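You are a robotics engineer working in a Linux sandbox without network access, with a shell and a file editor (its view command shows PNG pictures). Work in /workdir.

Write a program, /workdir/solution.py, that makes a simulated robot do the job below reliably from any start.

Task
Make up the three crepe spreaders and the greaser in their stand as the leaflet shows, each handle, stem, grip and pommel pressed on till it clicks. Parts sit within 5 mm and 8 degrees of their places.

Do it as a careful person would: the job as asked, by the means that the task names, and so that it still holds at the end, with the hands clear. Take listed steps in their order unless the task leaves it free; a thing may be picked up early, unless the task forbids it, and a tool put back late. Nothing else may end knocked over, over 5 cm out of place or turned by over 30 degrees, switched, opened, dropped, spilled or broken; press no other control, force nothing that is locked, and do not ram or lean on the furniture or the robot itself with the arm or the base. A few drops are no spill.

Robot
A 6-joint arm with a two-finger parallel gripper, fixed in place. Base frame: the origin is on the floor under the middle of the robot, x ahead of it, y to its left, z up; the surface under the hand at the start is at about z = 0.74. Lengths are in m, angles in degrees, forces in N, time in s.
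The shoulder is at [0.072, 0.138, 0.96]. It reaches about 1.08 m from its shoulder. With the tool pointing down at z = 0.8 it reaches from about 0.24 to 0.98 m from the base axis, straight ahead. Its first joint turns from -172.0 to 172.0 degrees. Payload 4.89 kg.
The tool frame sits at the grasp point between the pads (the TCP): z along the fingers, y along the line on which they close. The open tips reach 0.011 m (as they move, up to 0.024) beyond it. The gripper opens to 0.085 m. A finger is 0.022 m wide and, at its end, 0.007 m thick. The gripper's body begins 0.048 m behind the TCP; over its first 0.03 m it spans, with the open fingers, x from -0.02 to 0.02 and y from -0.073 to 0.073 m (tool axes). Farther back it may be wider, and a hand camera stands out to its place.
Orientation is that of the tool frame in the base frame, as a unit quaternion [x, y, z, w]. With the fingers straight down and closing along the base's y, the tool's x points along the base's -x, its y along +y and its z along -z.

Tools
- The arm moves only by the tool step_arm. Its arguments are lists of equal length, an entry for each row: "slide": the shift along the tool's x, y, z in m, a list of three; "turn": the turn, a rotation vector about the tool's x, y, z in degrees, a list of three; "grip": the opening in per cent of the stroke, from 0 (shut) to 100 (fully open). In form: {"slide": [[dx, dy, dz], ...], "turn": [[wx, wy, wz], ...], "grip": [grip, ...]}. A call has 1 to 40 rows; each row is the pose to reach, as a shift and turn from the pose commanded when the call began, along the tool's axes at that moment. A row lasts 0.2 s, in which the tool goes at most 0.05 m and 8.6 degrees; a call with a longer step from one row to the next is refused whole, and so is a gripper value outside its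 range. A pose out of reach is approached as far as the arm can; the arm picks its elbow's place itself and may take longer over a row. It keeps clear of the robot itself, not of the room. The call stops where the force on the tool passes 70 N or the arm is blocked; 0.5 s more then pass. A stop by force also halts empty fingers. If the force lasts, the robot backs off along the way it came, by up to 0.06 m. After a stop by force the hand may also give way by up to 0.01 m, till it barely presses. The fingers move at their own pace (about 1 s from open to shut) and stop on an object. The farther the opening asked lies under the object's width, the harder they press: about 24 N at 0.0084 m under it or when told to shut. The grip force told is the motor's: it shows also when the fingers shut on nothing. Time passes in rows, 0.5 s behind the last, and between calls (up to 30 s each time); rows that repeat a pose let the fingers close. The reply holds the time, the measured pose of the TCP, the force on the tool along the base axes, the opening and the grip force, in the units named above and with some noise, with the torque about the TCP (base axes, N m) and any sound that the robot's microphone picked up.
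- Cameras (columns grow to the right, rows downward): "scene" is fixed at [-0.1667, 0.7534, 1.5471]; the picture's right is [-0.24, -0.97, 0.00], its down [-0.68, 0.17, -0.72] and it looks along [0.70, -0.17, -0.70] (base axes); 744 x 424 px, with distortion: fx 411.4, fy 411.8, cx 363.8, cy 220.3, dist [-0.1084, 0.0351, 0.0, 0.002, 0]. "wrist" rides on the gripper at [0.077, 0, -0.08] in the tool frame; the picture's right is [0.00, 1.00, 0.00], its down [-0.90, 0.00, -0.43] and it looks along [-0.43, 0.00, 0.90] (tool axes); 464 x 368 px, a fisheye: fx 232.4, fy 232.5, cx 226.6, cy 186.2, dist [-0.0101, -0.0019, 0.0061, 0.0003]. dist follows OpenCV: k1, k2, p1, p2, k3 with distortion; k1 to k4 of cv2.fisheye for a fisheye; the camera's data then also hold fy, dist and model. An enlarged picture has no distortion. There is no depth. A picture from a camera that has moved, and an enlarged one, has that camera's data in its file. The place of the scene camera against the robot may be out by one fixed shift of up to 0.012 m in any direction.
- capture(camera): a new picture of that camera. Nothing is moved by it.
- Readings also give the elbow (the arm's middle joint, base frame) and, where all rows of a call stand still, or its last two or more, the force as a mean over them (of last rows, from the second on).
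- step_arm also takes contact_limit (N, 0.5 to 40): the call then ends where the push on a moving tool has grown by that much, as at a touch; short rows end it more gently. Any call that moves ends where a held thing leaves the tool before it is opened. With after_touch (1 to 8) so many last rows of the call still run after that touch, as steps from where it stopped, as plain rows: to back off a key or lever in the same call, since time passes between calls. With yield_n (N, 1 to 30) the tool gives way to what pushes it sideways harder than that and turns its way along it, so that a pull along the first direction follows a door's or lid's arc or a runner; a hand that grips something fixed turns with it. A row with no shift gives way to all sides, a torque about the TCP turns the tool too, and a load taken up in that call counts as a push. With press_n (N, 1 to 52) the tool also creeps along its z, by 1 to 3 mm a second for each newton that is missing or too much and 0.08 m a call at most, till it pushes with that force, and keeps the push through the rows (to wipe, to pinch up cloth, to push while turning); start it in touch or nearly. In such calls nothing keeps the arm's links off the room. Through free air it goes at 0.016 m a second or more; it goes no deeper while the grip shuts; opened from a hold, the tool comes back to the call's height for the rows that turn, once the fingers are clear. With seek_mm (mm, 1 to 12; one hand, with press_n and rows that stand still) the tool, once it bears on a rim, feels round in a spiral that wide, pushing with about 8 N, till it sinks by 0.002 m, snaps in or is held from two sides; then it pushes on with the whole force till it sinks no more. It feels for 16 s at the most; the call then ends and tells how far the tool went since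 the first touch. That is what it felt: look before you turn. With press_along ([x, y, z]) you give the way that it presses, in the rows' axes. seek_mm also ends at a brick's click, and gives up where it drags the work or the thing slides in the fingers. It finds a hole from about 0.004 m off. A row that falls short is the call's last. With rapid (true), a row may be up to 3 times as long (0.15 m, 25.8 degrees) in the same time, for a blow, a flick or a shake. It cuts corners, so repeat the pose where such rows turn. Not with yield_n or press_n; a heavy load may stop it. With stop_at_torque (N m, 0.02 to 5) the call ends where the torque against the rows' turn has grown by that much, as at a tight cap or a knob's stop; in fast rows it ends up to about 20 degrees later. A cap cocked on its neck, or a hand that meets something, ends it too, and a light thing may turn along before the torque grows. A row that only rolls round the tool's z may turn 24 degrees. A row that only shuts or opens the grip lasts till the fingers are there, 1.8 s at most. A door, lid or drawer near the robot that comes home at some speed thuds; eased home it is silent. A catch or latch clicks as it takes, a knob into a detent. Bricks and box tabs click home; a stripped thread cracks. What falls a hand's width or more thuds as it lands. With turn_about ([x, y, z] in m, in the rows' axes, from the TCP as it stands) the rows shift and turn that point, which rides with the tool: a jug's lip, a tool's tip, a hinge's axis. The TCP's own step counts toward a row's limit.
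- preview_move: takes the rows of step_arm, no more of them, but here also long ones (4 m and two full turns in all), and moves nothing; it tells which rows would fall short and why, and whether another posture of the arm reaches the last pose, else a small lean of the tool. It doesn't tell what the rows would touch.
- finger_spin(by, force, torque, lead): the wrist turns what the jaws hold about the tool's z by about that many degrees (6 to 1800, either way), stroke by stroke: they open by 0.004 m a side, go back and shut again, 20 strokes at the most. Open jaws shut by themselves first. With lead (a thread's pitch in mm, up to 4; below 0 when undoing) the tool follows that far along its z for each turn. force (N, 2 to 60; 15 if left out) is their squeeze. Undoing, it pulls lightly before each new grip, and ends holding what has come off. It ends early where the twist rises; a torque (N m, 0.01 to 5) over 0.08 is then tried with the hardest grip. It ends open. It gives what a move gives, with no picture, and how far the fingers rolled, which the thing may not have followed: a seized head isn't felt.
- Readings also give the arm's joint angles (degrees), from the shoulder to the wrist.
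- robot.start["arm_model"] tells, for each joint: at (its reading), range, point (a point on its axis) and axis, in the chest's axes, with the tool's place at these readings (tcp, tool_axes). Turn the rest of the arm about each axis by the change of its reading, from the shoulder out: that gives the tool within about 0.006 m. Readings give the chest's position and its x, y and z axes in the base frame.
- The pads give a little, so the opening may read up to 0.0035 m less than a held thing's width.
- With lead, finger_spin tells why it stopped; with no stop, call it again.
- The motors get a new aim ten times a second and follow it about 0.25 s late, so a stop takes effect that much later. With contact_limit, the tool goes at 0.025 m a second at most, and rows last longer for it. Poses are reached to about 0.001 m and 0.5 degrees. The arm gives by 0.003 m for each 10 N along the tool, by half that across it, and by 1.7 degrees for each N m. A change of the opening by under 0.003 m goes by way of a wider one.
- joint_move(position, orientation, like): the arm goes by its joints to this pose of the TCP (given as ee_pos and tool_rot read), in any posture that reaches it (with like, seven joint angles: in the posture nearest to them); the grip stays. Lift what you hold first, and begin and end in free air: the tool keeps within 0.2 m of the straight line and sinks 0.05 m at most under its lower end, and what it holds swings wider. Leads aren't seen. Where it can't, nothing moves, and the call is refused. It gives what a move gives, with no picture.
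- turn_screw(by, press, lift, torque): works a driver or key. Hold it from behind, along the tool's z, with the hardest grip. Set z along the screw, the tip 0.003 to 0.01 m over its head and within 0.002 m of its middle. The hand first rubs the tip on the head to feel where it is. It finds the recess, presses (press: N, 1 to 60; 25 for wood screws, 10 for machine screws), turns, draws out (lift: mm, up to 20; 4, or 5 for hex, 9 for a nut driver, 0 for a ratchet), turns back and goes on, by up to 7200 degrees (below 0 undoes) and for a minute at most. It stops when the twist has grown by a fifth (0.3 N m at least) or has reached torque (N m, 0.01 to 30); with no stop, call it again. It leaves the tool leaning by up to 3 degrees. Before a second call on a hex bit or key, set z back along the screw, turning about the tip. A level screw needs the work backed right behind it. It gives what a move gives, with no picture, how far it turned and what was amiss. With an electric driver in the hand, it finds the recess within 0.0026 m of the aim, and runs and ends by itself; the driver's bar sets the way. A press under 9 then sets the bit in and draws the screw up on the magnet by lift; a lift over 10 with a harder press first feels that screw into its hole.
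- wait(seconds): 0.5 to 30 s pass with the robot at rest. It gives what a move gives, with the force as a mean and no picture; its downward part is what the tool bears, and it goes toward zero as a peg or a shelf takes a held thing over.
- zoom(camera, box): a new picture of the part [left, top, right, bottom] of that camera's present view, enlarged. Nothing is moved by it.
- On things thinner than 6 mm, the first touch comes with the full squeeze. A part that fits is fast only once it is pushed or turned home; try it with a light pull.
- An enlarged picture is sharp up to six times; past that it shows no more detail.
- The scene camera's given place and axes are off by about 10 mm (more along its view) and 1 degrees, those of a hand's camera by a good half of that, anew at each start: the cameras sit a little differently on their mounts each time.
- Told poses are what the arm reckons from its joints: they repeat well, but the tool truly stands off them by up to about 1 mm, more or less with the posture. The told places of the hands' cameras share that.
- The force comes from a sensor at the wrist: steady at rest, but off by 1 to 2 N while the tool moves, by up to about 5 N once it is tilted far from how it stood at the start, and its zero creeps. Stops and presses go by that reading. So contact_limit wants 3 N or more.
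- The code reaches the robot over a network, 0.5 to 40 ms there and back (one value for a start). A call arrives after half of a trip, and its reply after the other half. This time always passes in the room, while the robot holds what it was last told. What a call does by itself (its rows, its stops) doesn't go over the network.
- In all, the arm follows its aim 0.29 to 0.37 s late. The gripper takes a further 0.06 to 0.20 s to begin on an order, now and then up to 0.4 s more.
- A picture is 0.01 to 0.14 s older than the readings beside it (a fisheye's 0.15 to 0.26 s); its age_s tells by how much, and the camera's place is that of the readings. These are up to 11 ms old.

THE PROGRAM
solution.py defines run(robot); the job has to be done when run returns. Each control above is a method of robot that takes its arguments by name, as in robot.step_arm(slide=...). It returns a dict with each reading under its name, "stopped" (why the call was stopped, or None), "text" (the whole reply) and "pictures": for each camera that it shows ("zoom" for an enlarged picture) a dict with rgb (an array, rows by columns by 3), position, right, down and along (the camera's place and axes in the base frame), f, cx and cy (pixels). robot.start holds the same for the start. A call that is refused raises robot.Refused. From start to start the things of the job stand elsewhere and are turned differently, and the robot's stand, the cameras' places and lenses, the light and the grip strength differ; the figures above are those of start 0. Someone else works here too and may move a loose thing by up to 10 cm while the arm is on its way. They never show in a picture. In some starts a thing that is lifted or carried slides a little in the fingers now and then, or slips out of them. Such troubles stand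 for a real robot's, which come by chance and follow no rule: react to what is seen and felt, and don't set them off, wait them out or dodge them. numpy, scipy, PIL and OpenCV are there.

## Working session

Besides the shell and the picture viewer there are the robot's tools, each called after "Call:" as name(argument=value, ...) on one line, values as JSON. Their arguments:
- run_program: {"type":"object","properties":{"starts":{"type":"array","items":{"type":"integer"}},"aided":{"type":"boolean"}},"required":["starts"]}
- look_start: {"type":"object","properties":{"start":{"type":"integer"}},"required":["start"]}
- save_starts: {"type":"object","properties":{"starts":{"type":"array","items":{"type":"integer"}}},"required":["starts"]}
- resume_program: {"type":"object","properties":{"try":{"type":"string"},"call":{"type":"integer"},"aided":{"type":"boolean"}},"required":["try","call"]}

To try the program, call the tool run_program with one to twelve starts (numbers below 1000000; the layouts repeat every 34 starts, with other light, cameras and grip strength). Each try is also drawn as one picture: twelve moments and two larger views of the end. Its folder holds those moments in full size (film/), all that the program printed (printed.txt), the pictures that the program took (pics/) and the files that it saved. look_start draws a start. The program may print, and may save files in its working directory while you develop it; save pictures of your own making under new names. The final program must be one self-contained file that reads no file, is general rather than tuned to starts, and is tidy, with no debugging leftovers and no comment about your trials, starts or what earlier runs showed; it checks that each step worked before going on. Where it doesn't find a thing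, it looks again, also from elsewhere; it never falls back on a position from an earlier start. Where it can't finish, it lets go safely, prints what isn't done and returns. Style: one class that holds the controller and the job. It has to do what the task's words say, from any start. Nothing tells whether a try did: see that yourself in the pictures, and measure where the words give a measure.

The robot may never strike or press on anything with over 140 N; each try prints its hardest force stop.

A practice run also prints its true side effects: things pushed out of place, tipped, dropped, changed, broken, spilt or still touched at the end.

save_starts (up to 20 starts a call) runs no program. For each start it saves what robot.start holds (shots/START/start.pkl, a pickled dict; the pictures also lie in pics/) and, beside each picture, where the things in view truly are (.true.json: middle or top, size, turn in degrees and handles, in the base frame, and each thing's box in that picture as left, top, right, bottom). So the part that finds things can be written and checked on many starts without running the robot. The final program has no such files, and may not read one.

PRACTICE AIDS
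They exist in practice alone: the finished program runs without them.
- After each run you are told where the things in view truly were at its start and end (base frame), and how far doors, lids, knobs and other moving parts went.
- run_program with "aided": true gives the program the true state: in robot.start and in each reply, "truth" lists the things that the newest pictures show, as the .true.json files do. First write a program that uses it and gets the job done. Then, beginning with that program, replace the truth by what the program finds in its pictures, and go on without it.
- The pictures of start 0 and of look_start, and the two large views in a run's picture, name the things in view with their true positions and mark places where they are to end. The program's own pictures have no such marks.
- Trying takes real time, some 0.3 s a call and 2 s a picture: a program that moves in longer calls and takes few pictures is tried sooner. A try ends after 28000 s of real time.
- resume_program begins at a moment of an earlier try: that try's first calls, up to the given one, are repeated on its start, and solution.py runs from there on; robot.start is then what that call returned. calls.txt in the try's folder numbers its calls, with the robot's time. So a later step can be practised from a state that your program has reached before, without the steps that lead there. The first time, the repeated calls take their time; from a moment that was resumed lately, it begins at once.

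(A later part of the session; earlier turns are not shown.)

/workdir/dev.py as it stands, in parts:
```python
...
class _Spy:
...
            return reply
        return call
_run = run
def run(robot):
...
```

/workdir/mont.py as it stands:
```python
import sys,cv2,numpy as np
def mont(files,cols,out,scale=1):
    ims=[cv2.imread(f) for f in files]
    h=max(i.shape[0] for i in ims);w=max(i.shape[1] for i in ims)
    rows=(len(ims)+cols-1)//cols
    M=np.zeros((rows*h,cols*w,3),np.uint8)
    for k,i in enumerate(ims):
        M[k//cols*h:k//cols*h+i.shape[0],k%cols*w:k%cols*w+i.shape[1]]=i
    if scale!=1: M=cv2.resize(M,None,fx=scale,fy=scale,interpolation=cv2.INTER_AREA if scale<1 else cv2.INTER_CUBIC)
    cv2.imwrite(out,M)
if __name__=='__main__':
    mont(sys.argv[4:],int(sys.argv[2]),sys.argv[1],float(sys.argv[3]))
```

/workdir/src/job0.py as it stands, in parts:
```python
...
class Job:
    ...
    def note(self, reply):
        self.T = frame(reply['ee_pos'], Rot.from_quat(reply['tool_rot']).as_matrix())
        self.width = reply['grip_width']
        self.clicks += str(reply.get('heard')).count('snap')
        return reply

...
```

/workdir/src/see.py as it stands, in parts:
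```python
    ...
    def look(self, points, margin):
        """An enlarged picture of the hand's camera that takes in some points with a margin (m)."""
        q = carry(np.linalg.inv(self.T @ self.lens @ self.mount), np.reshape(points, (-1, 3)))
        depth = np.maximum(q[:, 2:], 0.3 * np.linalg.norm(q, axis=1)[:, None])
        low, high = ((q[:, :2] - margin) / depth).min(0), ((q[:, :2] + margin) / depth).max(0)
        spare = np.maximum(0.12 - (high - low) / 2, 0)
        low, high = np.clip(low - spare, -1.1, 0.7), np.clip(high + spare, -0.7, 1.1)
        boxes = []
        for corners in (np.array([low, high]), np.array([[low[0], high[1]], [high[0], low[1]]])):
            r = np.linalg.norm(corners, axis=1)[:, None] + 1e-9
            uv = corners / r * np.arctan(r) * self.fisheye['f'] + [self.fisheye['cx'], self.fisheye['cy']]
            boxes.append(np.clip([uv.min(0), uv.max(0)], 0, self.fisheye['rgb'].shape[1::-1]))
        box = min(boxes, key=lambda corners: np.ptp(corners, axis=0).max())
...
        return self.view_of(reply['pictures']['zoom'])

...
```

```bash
        """Notes a new pose of a thing, and of all that it bears."""
        for other in self.things:
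            if other.on is thing and other.T is not None and thing.T is not None:
                self.shift(other, T @ np.linalg.inv(thing.T) @ other.T)
        thing.T = T

    def examine(self, view, thing, T, reach, rise=0.0003, lean=0.2):
        """Fits a thing that stands near T, and rates the fit."""
        covers, floor = self.covers(view, thing, T), self.floor_of(thing)
        spin = 0 if thing.bodies[0].round and lean_of(T) < 45 else np.degrees(reach / 0.07)
        about = frame(T[:3, 3]) if thing.on is not None else None
        result = fit([view], thing, T, [reach, reach, rise, lean, lean, spin], reach, covers, floor, about)
        result.fill, result.shown = agreement(view, thing, result.T, covers, floor)
        result.good = result.share > 0.55 and result.count > 40 and (result.fill > 0.3 or thing.on is not None)
        return result

    def measure(self, thing, view=None, reach=0.005, **slack):
        """Looks at a thing where it is believed to be and notes its pose; tells whether it was there."""
        view = view or self.look(np.concatenate(clouds_of(thing, floor=self.floor_of(thing))), 0.012)
        for span in (reach, 2.5 * reach):
            result = self.examine(view, thing, thing.T, span, **slack)
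            if result.good:
                self.shift(thing, result.T)
                return True
        return False

    # ------------------------------------------------------------ finding things

    def guess_stand(self):
        """Where the fixed camera sees the stand, or None."""
        picture = self.robot.capture(camera='scene')['pictures']['scene']
        rgb = picture['rgb'].astype(np.float32)
        view = NS(T=place_of(picture), f=picture['f'], centre=np.array([picture['cx'], picture['cy']]), rgb=rgb,
                  dist=picture['dist'], table=table_tint(rgb), hand=np.zeros(rgb.shape[:2], np.uint8), tint=None)
        T = spot_stand(view, self.arm.pivot, 1.1, self.table_z) if view.table is not None else None
        return None if T is None else T[:3, 3]

    def find_stand(self):
        guesses = [self.guess_stand()] + [self.spot(azimuth, 0.65) for azimuth in (0, 30, -30, 60, -60, 90, -90)]
        for point in guesses:
            if point is None or not self.face(point, 0.52, [self.azimuth(point)], (15, 25, 35)):
                continue
            view = self.look(point, 0.3)
            T = spot_stand(view, point, 0.3, self.table_z) if view.table is not None else None
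            if T is not None:
                angles = yaw_of(T) + np.add.outer([0, 180], np.arange(-12, 13, 3)).ravel()
                T = match_stand(view, T[:3, 3], 0.04, self.table_z, angles)
            if T is not None:
                self.shift(self.stand, T)
                if self.measure(self.stand, self.look(carry(T, self.stand.bodies[0].cloud), 0.02), rise=0.02, lean=2):
                    T = self.stand.T
                    self.shift(self.stand, frame([*T[:2, 3], self.table_z], turn(UP, yaw_of(T))))
                    return
        raise RuntimeError('the stand was not found')

    def find_leaflet(self):
        """Finds the leaflet, which is the one tall thing in the hand's way."""
        for side in (0, 25, -25):
            azimuth = self.azimuth(self.stand.T[:3, 3]) + side
            point = self.spot(azimuth, 0.98) + UP * 0.08
            if not self.face(point, 0.72, [azimuth], (48, 40)):
                continue
            view = self.look(point, 0.45)
            T = match_leaflet(view, point, 0.4, self.table_z, azimuth)
            if T is not None:
                results = [fit([view], self.leaflet, T @ frame([shift, 0, 0]), [0.02, 0.02, 0.01, 1, 1, 5], 0.02)
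                           for shift in (0, -0.04, 0.04, -0.08, 0.08)]
                best = max(results, key=lambda result: result.share)
                if best.share > 0.6:
                    self.leaflet.T = frame([*best.T[:2, 3], self.table_z], turn(UP, yaw_of(best.T)))
                    return
        raise RuntimeError('the leaflet was not found')

    def calibrate(self):
        """Finds how the hand's camera really sits, from views of the stand from all round."""
        stand, sights = self.stand, []
        centre = carry(stand.T, UP * STAND_TOP)
        sides = [(0, 12), (0, 38), (75, 30), (140, 12), (-75, 30), (-140, 12), (40, 20), (-40, 20), (100, 12), (-100, 12)]
        for count, (heading, slope) in enumerate(sides):
            if count >= 6 and len(sights) >= 6:
                break
            if not self.face(centre, 0.33, self.azimuth(centre) + heading * np.array([1, 0.85]), (slope, slope - 8)):
                continue
            view = self.look(carry(stand.T, stand.bodies[0].cloud), 0.02)
            T = match_stand(view, centre, 0.05, self.table_z, yaw_of(stand.T) + np.arange(-4, 5, 2))
            result = fit([view], stand, T, [0.01, 0.01, 0.02, 2, 2, 3], 0.008) if T is not None else None
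            if result and result.share > 0.55:
                found = edges(view, stand, result.T, 0.001, view.hand)
                sights.append((view, carry(np.linalg.inv(result.T), found.points[found.good]),
                               found.at[found.good], found.normals[found.good]))
        if len(sights) < 4:
            raise RuntimeError('the stand was not seen well enough to gauge the camera')

        def poses(x):
            return nudged(np.eye(4), x[:6], np.zeros(3)), nudged(stand.T, np.r_[x[6:9], 0, 0, x[9]], stand.T[:3, 3])

        def misfit(x):
            mount, T = poses(x)
            errors = [x / [0.02, 0.02, 0.02, 0.03, 0.03, 0.03, 0.1, 0.1, 0.001, 0.3]]
            for view, points, at, normals in sights:
                view.T = view.told @ mount
                errors.append(((project(view, carry(T, points)) - at) * normals).sum(1))
            return np.concatenate(errors)

        x = least_squares(misfit, np.zeros(10), loss='soft_l1', f_scale=0.5, x_scale=1e-3).x
        self.mount, stand.T = poses(x)
        self.table_z = stand.T[2, 3]

    def loose(self):
        """The things that stand free on the table, or have yet to be found."""
        return [thing for thing in [self.rack] + self.parts if thing.on is None and thing is not self.held]

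    def forget(self, thing):
        thing.last_seen = carry(thing.T, thing.middle)
        for other in self.things:
            if other.on is thing:
                self.forget(other)
        thing.T, thing.on, thing.home = None, None, False

    def strange(self, view, colour):
        """Marks the colour wherever no known thing accounts for it."""
        known = [cloud for thing in self.things if thing.T is not None and thing is not self.held
                 and thing is not self.stand for cloud in clouds_of(thing)]
        return colour_map(view, colour) * (1 - (paint(view, known, 2) | view.hand))

    def notice(self, view):
        """Brings what is known of the loose things in line with a wide picture."""
        for thing in self.loose():
            if thing.T is not None:
                fill, shown = agreement(view, thing, thing.T, self.covers(view, thing, thing.T))
                if shown > 0.6 and fill < 0.25:
                    self.forget(thing)
        backdrop = np.maximum(colour_map(view, 'table'), paint(view, clouds_of(self.stand)))
        for colour in ('rack', 'wood', 'red', 'green', 'blue', 'black', 'pale'):
            for blob in blobs(self.strange(view, colour) > 0.5):
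                rows, columns = np.nonzero(blob.mask & (self.strange(view, colour) > 0.5))
                if len(rows) < blob.area / 2:
                    continue
                points = np.array([ground(view, (u, v), self.table_z + 0.018) for u in (columns.min(), columns.max())
                                   for v in (rows.min(), rows.max())])
                size = np.sqrt(blob.area) * np.linalg.norm(points.mean(0) - view.T[:3, 3]) / view.f
                border = cv2.dilate(blob.mask.astype(np.uint8), np.ones((11, 11), np.uint8)) > blob.mask
                wanted = [thing for thing in self.loose() if thing.colour == colour and 0.45 < size / size_of(thing) < 3.5]
                if wanted and backdrop[border].mean() > 0.25:
                    self.identify(self.look(points, 0.02), wanted, points)

    def identify(self, view, wanted, points):
        """Finds out which of the wanted things a patch of colour between some points is, and how they stand."""
        centre, radius = points.mean(0), np.ptp(points[:, :2], axis=0).max() / 2
        wanted = list(wanted)
        while wanted:
            results = []
            for thing in wanted:
                for T in self.guesses(view, thing, centre, radius):
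                    result = self.examine(view, thing, T, 0.006)
                    if result.share > 0.65 and result.fill > 0.5 and result.shown > 0.6:
                        results.append((result.share + result.fill, thing, result.T))
            if not results:
                return
            _, thing, T = max(results, key=lambda result: result[0])
            self.shift(thing, T)
            wanted = [other for other in wanted if other is not thing]

    def guesses(self, view, thing, centre, radius):
        """Poses worth trying for a thing that may lie near centre."""
        image = self.strange(view, thing.colour)
        if thing.kind in ('bar', 'rack'):
            T = match_box(view, image, thing, centre, radius, self.table_z)
            return [] if T is None else [T]
        if thing.kind in ('handle', 'stem'):
            return []
        patches = sorted(blobs(cv2.morphologyEx(image, cv2.MORPH_CLOSE, np.ones((5, 5))) > 0.5), key=lambda blob: -blob.area)
        return [frame(ground(view, blob.middle, self.table_z + thing.middle[2]) - thing.middle) for blob in patches[:1]]

    def read_rack(self):
        """Looks at the rack from the side to tell which handle stands in which hole."""
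        rack = self.rack
        racked = [part for part in self.parts if part.kind in ('handle', 'stem') and part.T is None]
        handles = [part for part in racked if part.kind == 'handle']
        centre = carry(rack.T, UP * 0.07)
        sides = sorted(yaw_of(rack.T) + np.array([90, -90, 60, -60, 120, -120]),
                       key=lambda heading: abs(wrap(heading - self.azimuth(centre))))
        if not self.face(centre, 0.42, sides, (45, 35, 25)):
            return
        view = self.look(carry(rack.T, rack.bodies[0].cloud * [1, 1, 5]), 0.015)
        layouts = []
        for T in (rack.T, rack.T @ frame(R=turn(UP, 180))):
            for holes in permutations(RACK_HOLES, len(handles)):
                places = [(part, T @ frame([x, 0, RACK_FLOOR])) for part, x in zip(handles, holes)]
                places += [(part, T @ frame([RACK_STEM, 0, RACK_STEM_FLOOR])) for part in racked if part.kind == 'stem']
                floor = T[2, 3] + rack.height
                layouts.append((sum(agreement(view, part, at, (), floor)[0] for part, at in places), T, places))
        _, rack.T, places = max(layouts, key=lambda layout: layout[0])
        for part, T in places:
            part.T, part.on = T, rack
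        for part, T in places:
            if not self.measure(part, view, 0.002, lean=3):
                self.forget(part)

    def survey(self, wanted, near=None):
        """Looks over the table, from other sides too, till the wanted things are found."""
        middle = self.azimuth(self.stand.T[:3, 3])
        spots = [self.spot(middle + side, radius) for side, radius in
                 ((30, 0.58), (28, 0.86), (0, 0.86), (-28, 0.86), (-30, 0.58), (0, 0.45))]
        sights = [(spot, turned) for turned in (0, 70, -70) for spot in spots]
        if near is not None:
            sights = [(np.r_[near[:2], self.table_z], turned) for turned in (0, 60)] + sights
        for point, turned in sights:
            if all(thing.T is not None for thing in wanted):
                return
            if self.face(point, 0.5, self.azimuth(point) + turned * np.array([1, 0.5]), (15, 25, 35, 5)):
                view = self.look(point, 0.28)
                self.overviews = self.overviews[-7:] + [view]
                new_rack = self.rack.T is None
                self.notice(view)
                if self.rack.T is not None and (new_rack or turned) and any(
                        part.T is None and part.kind in ('handle', 'stem') for part in self.parts):
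                    self.read_rack()
        missing = [thing.name for thing in wanted if thing.T is None]
        if missing:
            raise RuntimeError('not found: ' + ', '.join(missing))

EOF
cat > src/job1.py <<'EOF'
    # ------------------------------------------------------------ the job

    def run(self):
        self.find_stand()
        self.find_leaflet()
        self.unexplored[0][1][2] = 0.2
        self.calibrate()
        self.find_leaflet()
        self.survey(self.things)
        self.unexplored = []


def run(robot):
    Job(robot).run()
EOF
python - <<'EOF'
s=open('/workdir/src/vision.py').read()
s=s.replace('''def project(view, points):''','''def place_of(picture):
    return frame(picture['position'], Rot.from_matrix(np.c_[picture['right'], picture['down'], picture['along']]).as_matrix())


def project(view, points):''')
open('/workdir/src/vision.py','w').write(s)
s=open('/workdir/src/things.py').read()
s=s.replace('''def solids_of(thing, T):''','''def size_of(thing):
    """The side of a square as large as a thing looks at the least."""
    spans = np.sort(np.ptp(thing.bodies[0].cloud, axis=0))
    return np.sqrt(spans[2] * spans[1 if thing.kind in ('rack', 'puck') else 0])


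def least_width(part):
    """The narrowest that the fingers stand while they hold a part."""
    return part.width - 0.007 if part.kind == 'puck' else part.width * 0.6


def solids_of(thing, T):''')
s=s.replace("T=None, on=None, home=False,","T=None, on=None, home=False, last_seen=None,")
open('/workdir/src/things.py','w').write(s)
EOF
cat > dev.py <<'EOF'


# ================================================================ DEV ONLY
import time as _time, pickle as _pickle, os as _os, traceback as _tb
np.set_printoptions(precision=2, suppress=True, linewidth=200)
_D = NS(n=0, views=[], job=None, truth={}, t0=_time.time(), fits=0)
def _pose(T): return f'{np.round(T[:3,3]*1e3,1)} y{yaw_of(T):.1f} l{lean_of(T):.1f}'
def _log(*a): print(f'[{getattr(_D,"time",0):.0f}s c{getattr(_D,"calls",0)}]', *a)
_note = Job.note
def _note2(self, reply):
    _D.time = reply.get('time', 0); _D.calls = getattr(_D, 'calls', -1) + 1
    for t in reply.get('truth') or []: _D.truth[t['name'].replace('spreader ', '')] = t
    r = _note(self, reply)
    if reply.get('stopped') or reply.get('heard'):
        _log('   ', _pose(self.T), 'F', reply['wrist_force'], 'w', reply['grip_width'], (reply.get('stopped') or '')[:70], reply.get('heard') or '')
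    return r
Job.note = _note2
_view_of = Job.view_of
def _view_of2(self, picture):
    v = _view_of(self, picture); _D.n += 1; v.n = _D.n; v.marks = []
    _flush(); _D.views.append(v)
    _os.makedirs('v', exist_ok=True)
    _pickle.dump(dict(picture={k: x for k, x in picture.items()}, T=self.T, width=self.width, mount=self.mount, table=self.table, table_z=self.table_z,
                      held=self.held and self.held.name, hold=self.hold, things={t.name: (t.T, t.on and t.on.name, t.home) for t in self.things}), open(f'v/{v.n:03d}.pkl', 'wb'))
    return v
Job.view_of = _view_of2
def _flush(keep=3):
    while len(_D.views) > keep:
        v = _D.views.pop(0)
        im = np.ascontiguousarray(v.rgb.astype(np.uint8)[..., ::-1])
        cs, _ = cv2.findContours(v.hand.copy(), cv2.RETR_LIST, cv2.CHAIN_APPROX_NONE); cv2.drawContours(im, cs, -1, (255, 0, 255), 1)
        for k, (pts, text, share) in enumerate(v.marks[-6:]):
            for u in pts[::2]:
                if abs(u).max() < 2000: cv2.circle(im, (int(round(u[0])), int(round(u[1]))), 0, (0, 255, 0) if share > 0.55 else (0, 0, 255), 2)
            cv2.putText(im, text, (3, 30 + 14 * k), 0, 0.45, (255, 255, 0), 1)
        cv2.putText(im, str(v.n), (3, 14), 0, 0.5, (0, 255, 255), 2)
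        cv2.imwrite(f'v/{v.n:03d}.jpg', im)
_fit = fit
def fit(views, thing, T, slack, reach, covers=(), floor=-np.inf, about=None):
    r = _fit(views, thing, T, slack, reach, covers, floor, about)
    v = views[0]
    if hasattr(v, 'marks'):
        e = edges(v, thing, r.T, 0.0007, v.hand | paint(v, covers, 3), floor)
        v.marks.append((project(v, e.points), f'{thing.name} {r.share:.2f}/{r.count}', r.share))
        c = carry(r.T, thing.middle); t = _D.truth.get({'rack': 'drilled block'}.get(thing.name, thing.name))
        _log(f'  v{v.n} fit {thing.name} {r.share:.2f}/{r.count} {_pose(r.T)} d{(c-carry(T,thing.middle))*1e3} a{apart(T,r.T)[1]:.1f}', f'err{(c-t["centre"])*1e3}' if t else '')
    return r
def _wrap(name, show=None):
    f = getattr(Job, name, None)
    if f is None: return
    def g(self, *a, **k):
        t = _time.process_time(); r = f(self, *a, **k)
        _log(name, *[x.name for x in a if hasattr(x, 'name')], show(self, r, a) if show else (r if isinstance(r, (bool, np.bool_, str)) else ''), f'cpu{_time.process_time()-t:.1f}')
        return r
    setattr(Job, name, g)
_wrap('calibrate', lambda s, r, a: f'{s.mount[:3,3]*1e3} {Rot.from_matrix(s.mount[:3,:3]).as_rotvec(degrees=True)} stand {_pose(s.stand.T)}')
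_wrap('survey', lambda s, r, a: '\n' + '\n'.join(f'      {t.name} {t.T is not None and _pose(t.T)}' for t in s.things) if len(a[0]) > 5 else '')
_wrap('plan_move', lambda s, r, a: r and f'cost {r.cost:.1f} pick {_pose(r.pick)} put {_pose(r.put)}')
for _n in ('find_stand', 'find_leaflet', 'read_rack', 'forget', 'pick', 'place', 'insert', 'set_down', 'confirm', 'fetch'): _wrap(_n)
_route = Job.route
def _route2(self, goal, opening=None):
    r = _route(self, goal, opening)
    if r is None: _log('NO ROUTE', _pose(self.T), '->', _pose(goal))
    return r
Job.route = _route2
_examine = Job.examine
def _examine2(self, view, thing, *a, **k):
    r = _examine(self, view, thing, *a, **k); print(f'          fill {r.fill:.2f} shown {r.shown:.2f} good {r.good}'); return r
Job.examine = _examine2
_run = run
def run(robot):
    try: _run(robot)
    except Exception: _tb.print_exc(file=__import__('sys').stdout)
    _flush(0); _log('real', round(_time.time() - _D.t0), 'cpu', round(_time.process_time()), 'views', _D.n)
EOF
cat > build.sh <<'EOF'
#!/bin/bash
cd /workdir
cat src/head.py src/vision.py src/things.py src/detect.py src/job0.py src/plan.py src/see.py src/job1.py > clean.py
if [ "$1" = final ]; then cp clean.py solution.py; else cat clean.py dev.py > solution.py; fi
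python -c "import ast;ast.parse(open('solution.py').read())" && python -m pyflakes clean.py 2>/dev/null; wc -l solution.py
EOF
chmod +x build.sh; ./build.sh
```

```text
1184 solution.py
```

Call:
run_program(starts=[0], aided=true)

```text
start 0: the program ran to its end; ended at 6 s after 4 calls; force stops 0; side effects: none; picture: runs/007_start0/film.png
truly, at the start (base frame, m): spreader stand middle [0.544, 0.544, 0.756], turned 69.0 degrees; short spreader bar middle [0.303, 0.715, 0.76], turned -71.0 degrees; medium spreader bar middle [0.392, 0.707, 0.76], turned 131.0 degrees; long spreader bar middle [0.305, 0.879, 0.76], turned -137.0 degrees; felt puck middle [0.953, 0.511, 0.754], turned 173.0 degrees; short spreader handle middle [0.86, 0.406, 0.81], turned -45.0 degrees; red grip middle [0.947, 0.303, 0.757], turned 115.0 degrees; medium spreader handle middle [0.778, 0.488, 0.822], turned -45.0 degrees; green grip middle [0.659, 0.216, 0.757], turned -118.0 degrees; long spreader handle middle [0.819, 0.447, 0.835], turned -45.0 degrees; blue grip middle [0.783, 0.288, 0.757], turned 156.0 degrees; greaser stem middle [0.904, 0.362, 0.797], turned -45.0 degrees; black pommel middle [0.705, 0.3, 0.756], turned 51.0 degrees
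truly, at the end (base frame, m): spreader stand middle [0.544, 0.544, 0.756], turned 69.0 degrees; short spreader bar middle [0.303, 0.715, 0.76], turned -71.0 degrees; medium spreader bar middle [0.392, 0.707, 0.76], turned 131.0 degrees; long spreader bar middle [0.305, 0.879, 0.76], turned -137.0 degrees; felt puck middle [0.953, 0.511, 0.754], turned 173.0 degrees; short spreader handle middle [0.86, 0.406, 0.81], turned -45.0 degrees; red grip middle [0.947, 0.303, 0.757], turned 115.0 degrees; medium spreader handle middle [0.778, 0.488, 0.822], turned -45.0 degrees; green grip middle [0.659, 0.216, 0.757], turned -118.0 degrees; long spreader handle middle [0.819, 0.447, 0.835], turned -45.0 degrees; blue grip middle [0.783, 0.288, 0.757], turned 156.0 degrees; greaser stem middle [0.904, 0.362, 0.797], turned -45.0 degrees; black pommel middle [0.705, 0.3, 0.756], turned 51.0 degrees
Traceback (most recent call last):
  File "solution.py", line 1182, in run
    try: _run(robot)
         ~~~~^^^^^^^
  File "solution.py", line 1110, in run
    Job(robot).run()
    ~~~~~~~~~~~~~~^^
  File "solution.py", line 1100, in run
    self.find_stand()
    ~~~~~~~~~~~~~~~^^
  File "solution.py", line 1162, in g
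    t = _time.process_time(); r = f(self, *a, **k)
                                  ~^^^^^^^^^^^^^^^
  File "solution.py", line 917, in find_stand
    view = self.look(point, 0.3)
  File "solution.py", line 835, in look
    reply = self.note(self.robot.zoom(camera='wrist', box=[int(v) for v in box.ravel()]))
  File "solution.py", line 1123, in _note2
    r = _note(self, reply)
  File "solution.py", line 582, in note
    self.T = frame(reply['ee_pos'], Rot.from_quat(reply['tool_rot']).as_matrix())
                   ~~~~~^^^^^^^^^^
KeyError: 'ee_pos'
[0s c3] real 5 cpu 0 views 0
```

```bash
cd /workdir; python - <<'EOF'
s=open('src/see.py').read()
s=s.replace("reply = self.note(self.robot.zoom(camera='wrist', box=[int(v) for v in box.ravel()]))","reply = self.robot.zoom(camera='wrist', box=[int(v) for v in box.ravel()])")
open('src/see.py','w').write(s)
s=open('dev.py').read()
s=s.replace('''_run = run
def run(robot):
    try: _run(robot)''','''class _Spy:
    def __init__(s, r): s.r = r; s.start = r.start; s.Refused = r.Refused
    def __getattr__(s, name):
        def call(**k):
            reply = getattr(s.r, name)(**k); _D.calls = getattr(_D, 'calls', 0) + 1
            for t in reply.get('truth') or []: _D.truth[t['name'].replace('spreader ', '')] = t
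            return reply
        return call
_run = run
def run(robot):
    try: _run(_Spy(robot))''')
s=s.replace("; _D.calls = getattr(_D, 'calls', -1) + 1","")
open('dev.py','w').write(s)
EOF
./build.sh
```

```text
1192 solution.py
```

Call:
run_program(starts=[0], aided=true)

```text
start 0: the program ran to its end; ended at 126 s after 116 calls; force stops 0; side effects: none; picture: runs/008_start0/film.png
truly, at the start (base frame, m): spreader stand middle [0.544, 0.544, 0.756], turned 69.0 degrees; short spreader bar middle [0.303, 0.715, 0.76], turned -71.0 degrees; medium spreader bar middle [0.392, 0.707, 0.76], turned 131.0 degrees; long spreader bar middle [0.305, 0.879, 0.76], turned -137.0 degrees; felt puck middle [0.953, 0.511, 0.754], turned 173.0 degrees; short spreader handle middle [0.86, 0.406, 0.81], turned -45.0 degrees; red grip middle [0.947, 0.303, 0.757], turned 115.0 degrees; medium spreader handle middle [0.778, 0.488, 0.822], turned -45.0 degrees; green grip middle [0.659, 0.216, 0.757], turned -118.0 degrees; long spreader handle middle [0.819, 0.447, 0.835], turned -45.0 degrees; blue grip middle [0.783, 0.288, 0.757], turned 156.0 degrees; greaser stem middle [0.904, 0.362, 0.797], turned -45.0 degrees; black pommel middle [0.705, 0.3, 0.756], turned 51.0 degrees
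truly, at the end (base frame, m): spreader stand middle [0.544, 0.544, 0.756], turned 69.0 degrees; short spreader bar middle [0.303, 0.715, 0.76], turned -71.0 degrees; medium spreader bar middle [0.392, 0.707, 0.76], turned 131.0 degrees; long spreader bar middle [0.305, 0.879, 0.76], turned -137.0 degrees; felt puck middle [0.953, 0.511, 0.754], turned 173.0 degrees; short spreader handle middle [0.86, 0.406, 0.81], turned -45.0 degrees; red grip middle [0.947, 0.303, 0.757], turned 115.0 degrees; medium spreader handle middle [0.778, 0.488, 0.822], turned -45.0 degrees; green grip middle [0.659, 0.216, 0.757], turned -118.0 degrees; long spreader handle middle [0.819, 0.447, 0.835], turned -45.0 degrees; blue grip middle [0.783, 0.288, 0.757], turned 156.0 degrees; greaser stem middle [0.904, 0.362, 0.797], turned -45.0 degrees; black pommel middle [0.705, 0.3, 0.756], turned 51.0 degrees; drilled block middle [0.841, 0.425, 0.758], turned -45.0 degrees
      fill 0.84 shown 0.58 good False
[118s c109]   v68 fit medium bar 0.64/132 [848.3 563.  740.1] y77.4 l0.0 d[ 0.46 -0.1  -0.  ] a8.4 err[ 456.34 -143.97    0.1 ]
          fill 0.89 shown 0.75 good True
[118s c109]   v68 fit short bar 0.64/154 [850.4 572.3 740.1] y77.4 l0.0 d[ 0.75 -0.16 -0.  ] a5.4 err[ 547.42 -142.69    0.1 ]
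          fill 0.91 shown 0.90 good True
[118s c110]   v69 fit black pommel 0.00/88 [1241.1  546.5  740.1] y0.0 l0.0 d[2.05 0.57 0.01] a0.0 err[536.08 246.54   0.26]
          fill 0.07 shown 1.00 good False
[118s c111]   v70 fit black pommel 0.00/49 [1099.6  686.7  740.1] y0.0 l0.0 d[0. 0. 0.] a0.0 err[394.57 386.71   0.25]
          fill 0.08 shown 1.00 good False
[118s c112]   v71 fit black pommel 0.00/84 [996.2 789.4 740.1] y-0.0 l0.0 d[-0.97  0.17 -0.  ] a0.0 err[291.23 489.38   0.25]
          fill 0.09 shown 1.00 good False
[118s c113]   v72 fit felt puck 0.00/35 [1273.1  671.5  740.1] y0.0 l0.0 d[0. 0. 0.] a0.0 err[320.13 160.45   0.1 ]
          fill 0.00 shown 1.00 good False
[126s c116]   v73 fit long handle 1.00/120 [820.2 446.6 748.4] y-45.1 l0.2 d[-0.28 -0.15  0.  ] a0.2 err[ 0.98 -0.4   0.38]
          fill 0.77 shown 1.00 good True
[126s c116]   v73 fit medium handle 1.00/100 [779.1 487.9 748.5] y-45.1 l0.3 d[-0.14 -0.49 -0.01] a0.3 err[ 0.72 -0.26  0.96]
          fill 0.71 shown 1.00 good True
[126s c116]   v73 fit short handle 0.97/73 [861.  405.3 748.3] y-45.1 l0.0 d[-0.01 -0.64  0.  ] a0.1 err[ 0.99 -0.71  0.3 ]
          fill 0.76 shown 1.00 good True
[126s c116]   v73 fit greaser stem 0.96/49 [904.9 361.4 760.2] y-45.1 l0.2 d[ 0.03 -0.69  0.  ] a0.3 err[ 0.74 -0.56  0.2 ]
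          fill 0.96 shown 1.00 good True
[126s c116] read_rack  cpu0.7
[126s c116] survey 
      stand [544.2 542.8 740.1] y68.7 l0.0
      rack [842.5 424.5 740.3] y-45.1 l0.1
      leaflet [644.5 967.7 740.1] y-46.9 l0.0
      long bar [307.3 879.5 740. ] y132.5 l0.2
      medium bar [394.3 707.  740.1] y40.6 l0.1
      short bar [305.5 715.3 740. ] y19.2 l0.1
      long handle [820.2 446.6 748.4] y-45.1 l0.2
      medium handle [779.1 487.9 748.5] y-45.1 l0.3
      short handle [861.  405.3 748.3] y-45.1 l0.0
      blue grip [783.8 287.8 740.1] y0.0 l0.1
      green grip [659.8 215.6 740.1] y-0.0 l0.0
      red grip [948.8 302.3 740.1] y0.0 l0.1
      felt puck [956.1 509.5 740.3] y-0.0 l0.0
      greaser stem [904.9 361.4 760.2] y-45.1 l0.2
      black pommel [706.5 298.9 740. ] y-0.0 l0.0 cpu13.8
[126s c116] real 156 cpu 15 views 73
```

```bash
cd /workdir; grep -v "^          fill" runs/008_start0/printed.txt | cut -c1-170 | head -70; ls runs/008_start0 | head; python mont.py tmp/a.png 5 0.7 $(ls runs/008_start0/v/*.jpg | head -20)
```

```text
[6s c5]   v2 fit stand 0.98/396 [548.9 536.  737.2] y69.4 l0.4 d[ 1.78 -0.85 -2.8 ] a0.7 err[ 4.86 -8.03 -2.8 ]
[6s c5] find_stand  cpu0.3
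[10s c8]   v3 fit leaflet 0.99/204 [647.5 961.6 744.7] y-46.4 l2.0 d[ 2.48 -6.5   5.46] a2.3 
[10s c8]   v3 fit leaflet 0.57/206 [615.4 991.6 747.2] y-44.7 l0.3 d[-2.05 -9.64  7.19] a0.8 
[10s c8]   v3 fit leaflet 0.62/207 [663.  944.1 747.4] y-44.6 l0.4 d[-10.07   0.12   7.53] a0.9 
[10s c8]   v3 fit leaflet 0.71/157 [ 588.2 1018.4  746.9] y-44.7 l0.3 d[ -0.96 -11.19   6.93] a0.8 
[10s c8]   v3 fit leaflet 0.55/208 [703.8 903.9 747.6] y-44.6 l0.4 d[  2.64 -11.66   7.78] a0.9 
[10s c8] find_leaflet  cpu0.2
[14s c11]   v4 fit stand 1.00/396 [548.2 535.5 738. ] y69.4 l0.3 d[ 0.18  2.24 -1.99] a0.3 err[ 4.08 -8.57 -1.99]
[18s c14]   v5 fit stand 0.99/366 [549.1 536.5 736.5] y69.3 l0.4 d[ 1.09  3.32 -3.46] a0.4 err[ 4.99 -7.49 -3.46]
[25s c17]   v6 fit stand 1.00/366 [551.7 545.6 736.5] y69.3 l0.4 d[-3.31  2.08 -3.53] a0.4 err[ 7.61  1.46 -3.53]
[30s c20]   v7 fit stand 1.00/396 [545.8 550.7 737.7] y69.4 l0.1 d[-1.77  1.35 -2.32] a0.1 err[ 1.78  6.7  -2.32]
[44s c24]   v8 fit stand 0.99/366 [538.8 536.6 737.2] y69.4 l0.3 d[-0.7   0.36 -2.75] a0.3 err[-5.23 -7.29 -2.75]
[49s c27]   v9 fit stand 1.00/396 [536.5 545.8 738. ] y69.4 l0.2 d[-0.51 -0.99 -2.01] a0.2 err[-7.5   1.9  -2.01]
[49s c27] calibrate [ 8.29  4.46 -0.62] [ 0.15 -0.27  0.68] stand [544.2 542.8 740.1] y68.7 l0.0 cpu0.5
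[60s c31]   v10 fit leaflet 0.98/205 [644.5 967.7 749.1] y-46.9 l1.6 d[ 3.11 -7.6   9.67] a2.7 
[60s c31]   v10 fit leaflet 0.57/207 [615.8 994.8 751.6] y-45.4 l0.1 d[  2.64 -12.55  11.52] a0.7 
[60s c31]   v10 fit leaflet 0.62/208 [659.6 950.2 751.3] y-45.3 l0.4 d[-9.81 -0.59 11.37] a0.7 
[60s c31]   v10 fit leaflet 0.54/206 [ 586.2 1024.8  751.6] y-45.4 l0.1 d[  1.39 -10.62  11.54] a0.7 
[60s c31]   v10 fit leaflet 0.54/209 [700.7 908.8 751.3] y-45.2 l0.3 d[  2.81 -14.09  11.3 ] a0.6 
[60s c31] find_leaflet  cpu0.2
[66s c38]   v15 fit long bar 0.75/220 [382.9 697.2 740.1] y40.6 l0.1 d[-4.5  -3.93 -0.  ] a1.6 err[  77.85 -181.77    0.1 ]
[66s c38]   v15 fit medium bar 1.00/220 [394.3 707.  740.1] y40.6 l0.1 d[-0.97 -0.4  -0.02] a1.4 err[2.3  0.04 0.08]
[66s c38]   v15 fit short bar 0.62/220 [367.2 683.8 740.1] y40.6 l0.1 d[5.65 2.21 0.03] a7.4 err[ 64.17 -31.2    0.13]
[66s c39]   v16 fit long bar 0.55/193 [313.9 718.2 740.1] y19.1 l0.0 d[-0.09  0.26 -0.01] a7.9 err[   8.9  -160.83    0.09]
[66s c39]   v16 fit medium bar 0.55/220 [306.1 715.5 740.1] y19.1 l0.0 d[ 0.23 -0.67 -0.01] a4.9 err[-85.86   8.48   0.09]
[66s c39]   v16 fit short bar 0.87/220 [305.5 715.3 740. ] y19.2 l0.1 d[ 1.57 -0.23 -0.08] a1.8 err[2.57 0.31 0.02]
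[66s c40]   v17 fit long bar 0.97/220 [307.3 879.5 740. ] y132.5 l0.2 d[ 0.89 -2.47 -0.14] a0.6 err[ 2.24  0.47 -0.04]
[66s c41]   v18 fit felt puck 0.05/128 [ 116.4 1022.6  740.1] y-0.0 l0.0 d[ 3.36 -4.   -0.01] a0.0 err[-836.57  511.57    0.09]
[66s c42]   v19 fit felt puck 0.00/160 [ 119.  1048.2  740.1] y0.0 l0.0 d[0. 0. 0.] a0.0 err[-834.01  537.2     0.1 ]
[72s c46]   v21 fit felt puck 0.14/81 [ 31.9 957.5 740.1] y-0.0 l0.0 d[ 0.89 -0.46 -0.01] a0.0 err[-921.09  446.49    0.09]
[72s c47]   v22 fit felt puck 0.00/109 [ 252.6 1223.7  740.1] y0.0 l0.0 d[0. 0. 0.] a0.0 err[-700.44  712.73    0.1 ]
[77s c52]   v25 fit short bar 0.08/216 [812.3 465.8 740.1] y1.0 l0.0 d[ 2.   -1.55 -0.  ] a2.0 err[ 509.27 -249.23    0.1 ]
[77s c53]   v26 fit black pommel 0.00/0 [513.  436.6 740.1] y0.0 l0.0 d[0. 0. 0.] a0.0 err[-192.05  136.6     0.25]
[77s c54]   v27 fit black pommel 0.00/0 [493.9 516.5 740.1] y0.0 l0.0 d[0. 0. 0.] a0.0 err[-211.11  216.53    0.25]
[77s c55]   v28 fit black pommel 0.00/0 [508.7 511.1 740.1] y0.0 l0.0 d[0. 0. 0.] a0.0 err[-196.31  211.07    0.25]
[77s c56]   v29 fit black pommel 0.00/0 [543.2 498.6 740.1] y0.0 l0.0 d[0. 0. 0.] a0.0 err[-161.82  198.6     0.25]
[77s c57]   v30 fit black pommel 0.00/0 [508.2 583.2 740.1] y0.0 l0.0 d[0. 0. 0.] a0.0 err[-196.77  283.25    0.25]
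[77s c58]   v31 fit black pommel 0.00/0 [540.  570.9 740.1] y0.0 l0.0 d[0. 0. 0.] a0.0 err[-164.98  270.87    0.25]
[77s c59]   v32 fit black pommel 0.00/0 [575.8 557.6 740.1] y0.0 l0.0 d[0. 0. 0.] a0.0 err[-129.16  257.57    0.25]
[77s c60]   v33 fit black pommel 0.00/102 [1016.1  780.4  740.1] y0.0 l0.0 d[-0.07  0.37  0.  ] a0.0 err[311.13 480.39   0.25]
[77s c61]   v34 fit felt puck 1.00/220 [956.1 509.5 740.3] y-0.0 l0.0 d[-0.8   0.7   0.16] a0.0 err[ 3.11 -1.51  0.26]
[83s c65]   v36 fit rack 0.60/220 [826.3 440.7 740.1] y134.9 l0.0 d[-0.67 -1.49 -0.01] a0.1 err[-14.73  15.7    0.09]
[83s c66]   v37 fit long bar 0.31/176 [834.9 487.8 740.1] y66.8 l0.0 d[ 0.5  -0.21 -0.  ] a0.8 err[ 529.94 -391.22    0.1 ]
[83s c66]   v37 fit medium bar 0.38/152 [834.5 486.8 740.1] y66.8 l0.0 d[ 0.52  0.08 -0.  ] a3.8 err[ 442.53 -220.18    0.1 ]
[83s c66]   v37 fit short bar 0.35/135 [779.5 516.1 740.1] y77.9 l0.0 d[ 2.94 -2.26 -0.  ] a5.9 err[ 476.47 -198.91    0.1 ]
[83s c67]   v38 fit red grip 0.89/103 [948.8 302.3 740.1] y0.0 l0.1 d[-0.07  0.25 -0.02] a0.1 err[ 1.8  -0.74 -0.17]
[83s c68]   v39 fit green grip 0.85/150 [659.8 215.6 740.1] y-0.0 l0.0 d[1.34 0.72 0.01] a0.0 err[ 0.75 -0.39 -0.14]
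[83s c69]   v40 fit blue grip 1.00/107 [783.8 287.8 740.1] y0.0 l0.1 d[-0.13 -0.1   0.01] a0.1 err[ 0.74 -0.21 -0.14]
[83s c70]   v41 fit black pommel 0.49/169 [706.  299.5 740.1] y0.0 l0.0 d[1.96 0.96 0.  ] a0.0 err[ 1.03 -0.53  0.25]
[83s c71]   v42 fit black pommel 0.00/112 [1022.4  774.8  740.1] y-0.0 l0.0 d[1.14 1.99 0.01] a0.0 err[317.36 474.82   0.26]
[83s c72]   v43 fit felt puck 0.00/220 [620.2 485.1 740.1] y-0.0 l0.0 d[1.05 1.5  0.  ] a0.0 err[-332.81  -25.9     0.1 ]
[83s c73]   v44 fit felt puck 0.00/166 [1246.7  363.   740.1] y0.0 l0.0 d[0. 0. 0.] a0.0 err[ 293.74 -148.02    0.1 ]
[89s c79]   v48 fit black pommel 0.82/105 [706.5 298.9 740. ] y-0.0 l0.0 d[-2.56 -1.88 -0.05] a0.0 err[ 1.5  -1.09  0.2 ]
[112s c95]   v56 fit medium bar 0.26/220 [803.2 495.7 740.1] y13.7 l0.0 d[ 0.5  -2.09 -0.  ] a4.7 err[ 411.15 -211.33    0.1 ]
[112s c95]   v56 fit short bar 0.31/220 [805.1 492.9 740.1] y17.8 l0.0 d[-2.75  2.77 -0.01] a6.2 err[ 502.1  -222.12    0.09]
[112s c96]   v57 fit black pommel 0.00/131 [502.5 440.4 740.1] y0.0 l0.0 d[0.58 0.52 0.  ] a0.0 err[-202.47  140.42    0.25]
[112s c97]   v58 fit black pommel 0.00/101 [527.9 504.5 740.1] y0.0 l0.0 d[ 0.18  1.71 -0.  ] a0.0 err[-177.14  204.47    0.25]
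[112s c98]   v59 fit black pommel 0.16/158 [597.2 542.1 740.1] y-0.0 l0.0 d[-0.36 -6.32 -0.  ] a0.0 err[-107.84  242.13    0.25]
[112s c99]   v60 fit black pommel 0.06/85 [514.  509.  740.1] y0.0 l0.0 d[ 0.71 -0.45  0.  ] a0.0 err[-190.99  208.96    0.25]
[112s c100]   v61 fit black pommel 0.00/110 [975.4 818.1 740.1] y-0.0 l0.0 d[-0.44  2.42  0.  ] a0.0 err[270.41 518.12   0.25]
[112s c101]   v62 fit black pommel 0.00/100 [905.1 891.6 740.1] y0.0 l0.0 d[ 1.45 -0.46  0.  ] a0.0 err[200.11 591.61   0.25]
[112s c102]   v63 fit felt puck 0.10/176 [799.  845.1 740.1] y0.0 l0.0 d[2.3  0.67 0.01] a0.0 err[-153.98  334.12    0.11]
[118s c106]   v65 fit rack 0.89/220 [842.5 424.5 740.3] y134.9 l0.1 d[ 0.8  -2.68  0.24] a0.1 err[ 1.51 -0.54  0.34]
[118s c108]   v67 fit long bar 0.52/154 [849.7 569.1 740.1] y75.1 l0.0 d[ 0.33 -0.08 -0.  ] a0.1 err[ 544.71 -309.88    0.1 ]
[118s c108]   v67 fit medium bar 0.53/168 [848.2 563.3 740.1] y75.1 l0.0 d[-1.09  0.28  0.  ] a3.1 err[ 456.17 -143.68    0.1 ]
[118s c108]   v67 fit short bar 0.60/187 [847.6 561.1 740.1] y75.1 l0.0 d[-1.68 -1.97 -0.01] a3.1 err[ 544.58 -153.93    0.09]
[118s c109]   v68 fit long bar 0.52/113 [794.8 649.8 740.1] y85.2 l0.0 d[-1.08  0.09 -0.01] a1.8 err[ 489.81 -229.23    0.09]
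[118s c109]   v68 fit medium bar 0.64/132 [848.3 563.  740.1] y77.4 l0.0 d[ 0.46 -0.1  -0.  ] a8.4 err[ 456.34 -143.97    0.1 ]
[118s c109]   v68 fit short bar 0.64/154 [850.4 572.3 740.1] y77.4 l0.0 d[ 0.75 -0.16 -0.  ] a5.4 err[ 547.42 -142.69    0.1 ]
calls.txt
film
film.png
pics
printed.txt
solution.py
v
```

View /workdir/tmp/a.png

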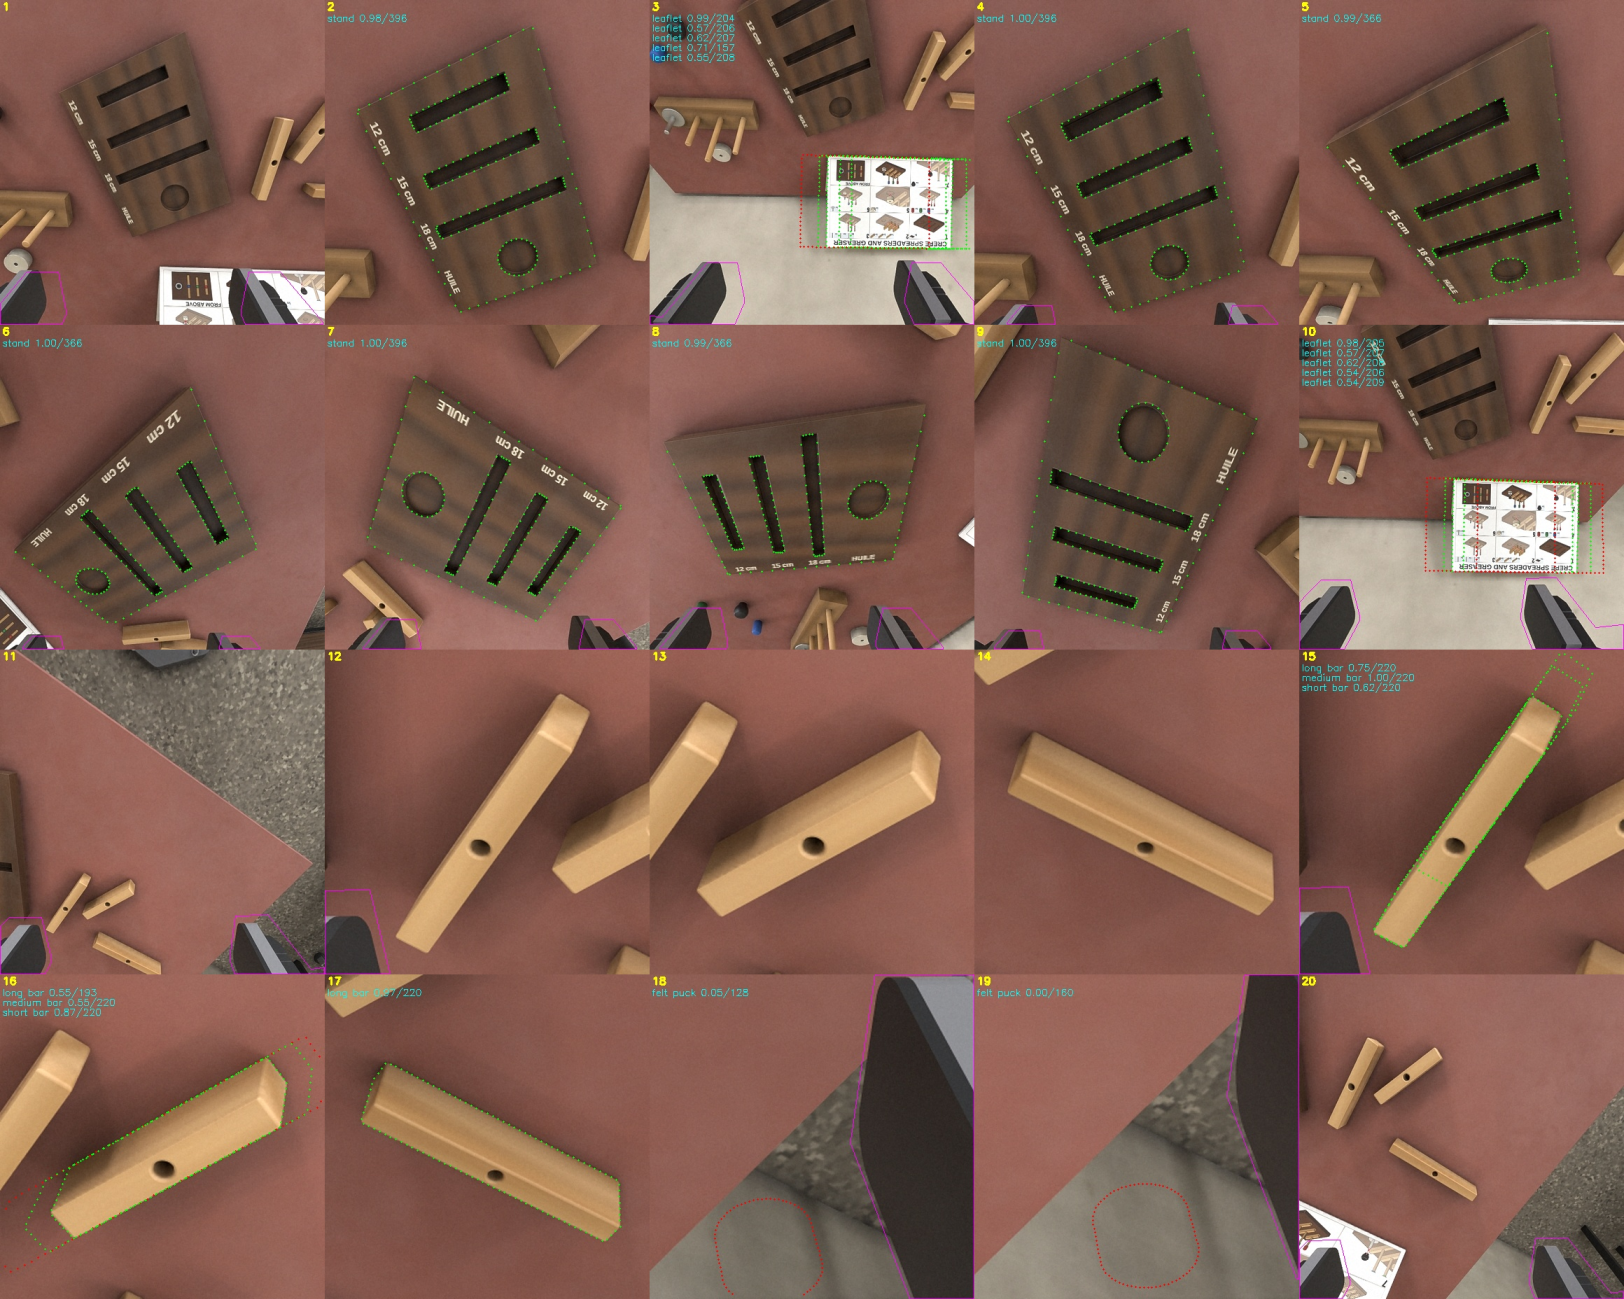

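```bash
cd /workdir/runs/008_start0/v; python /workdir/mont.py /workdir/tmp/a.png 4 0.9 024.jpg 035.jpg 036.jpg 039.jpg 041.jpg 048.jpg 055.jpg 064.jpg 065.jpg 068.jpg 073.jpg 034.jpg
```

```text
(no output)
```

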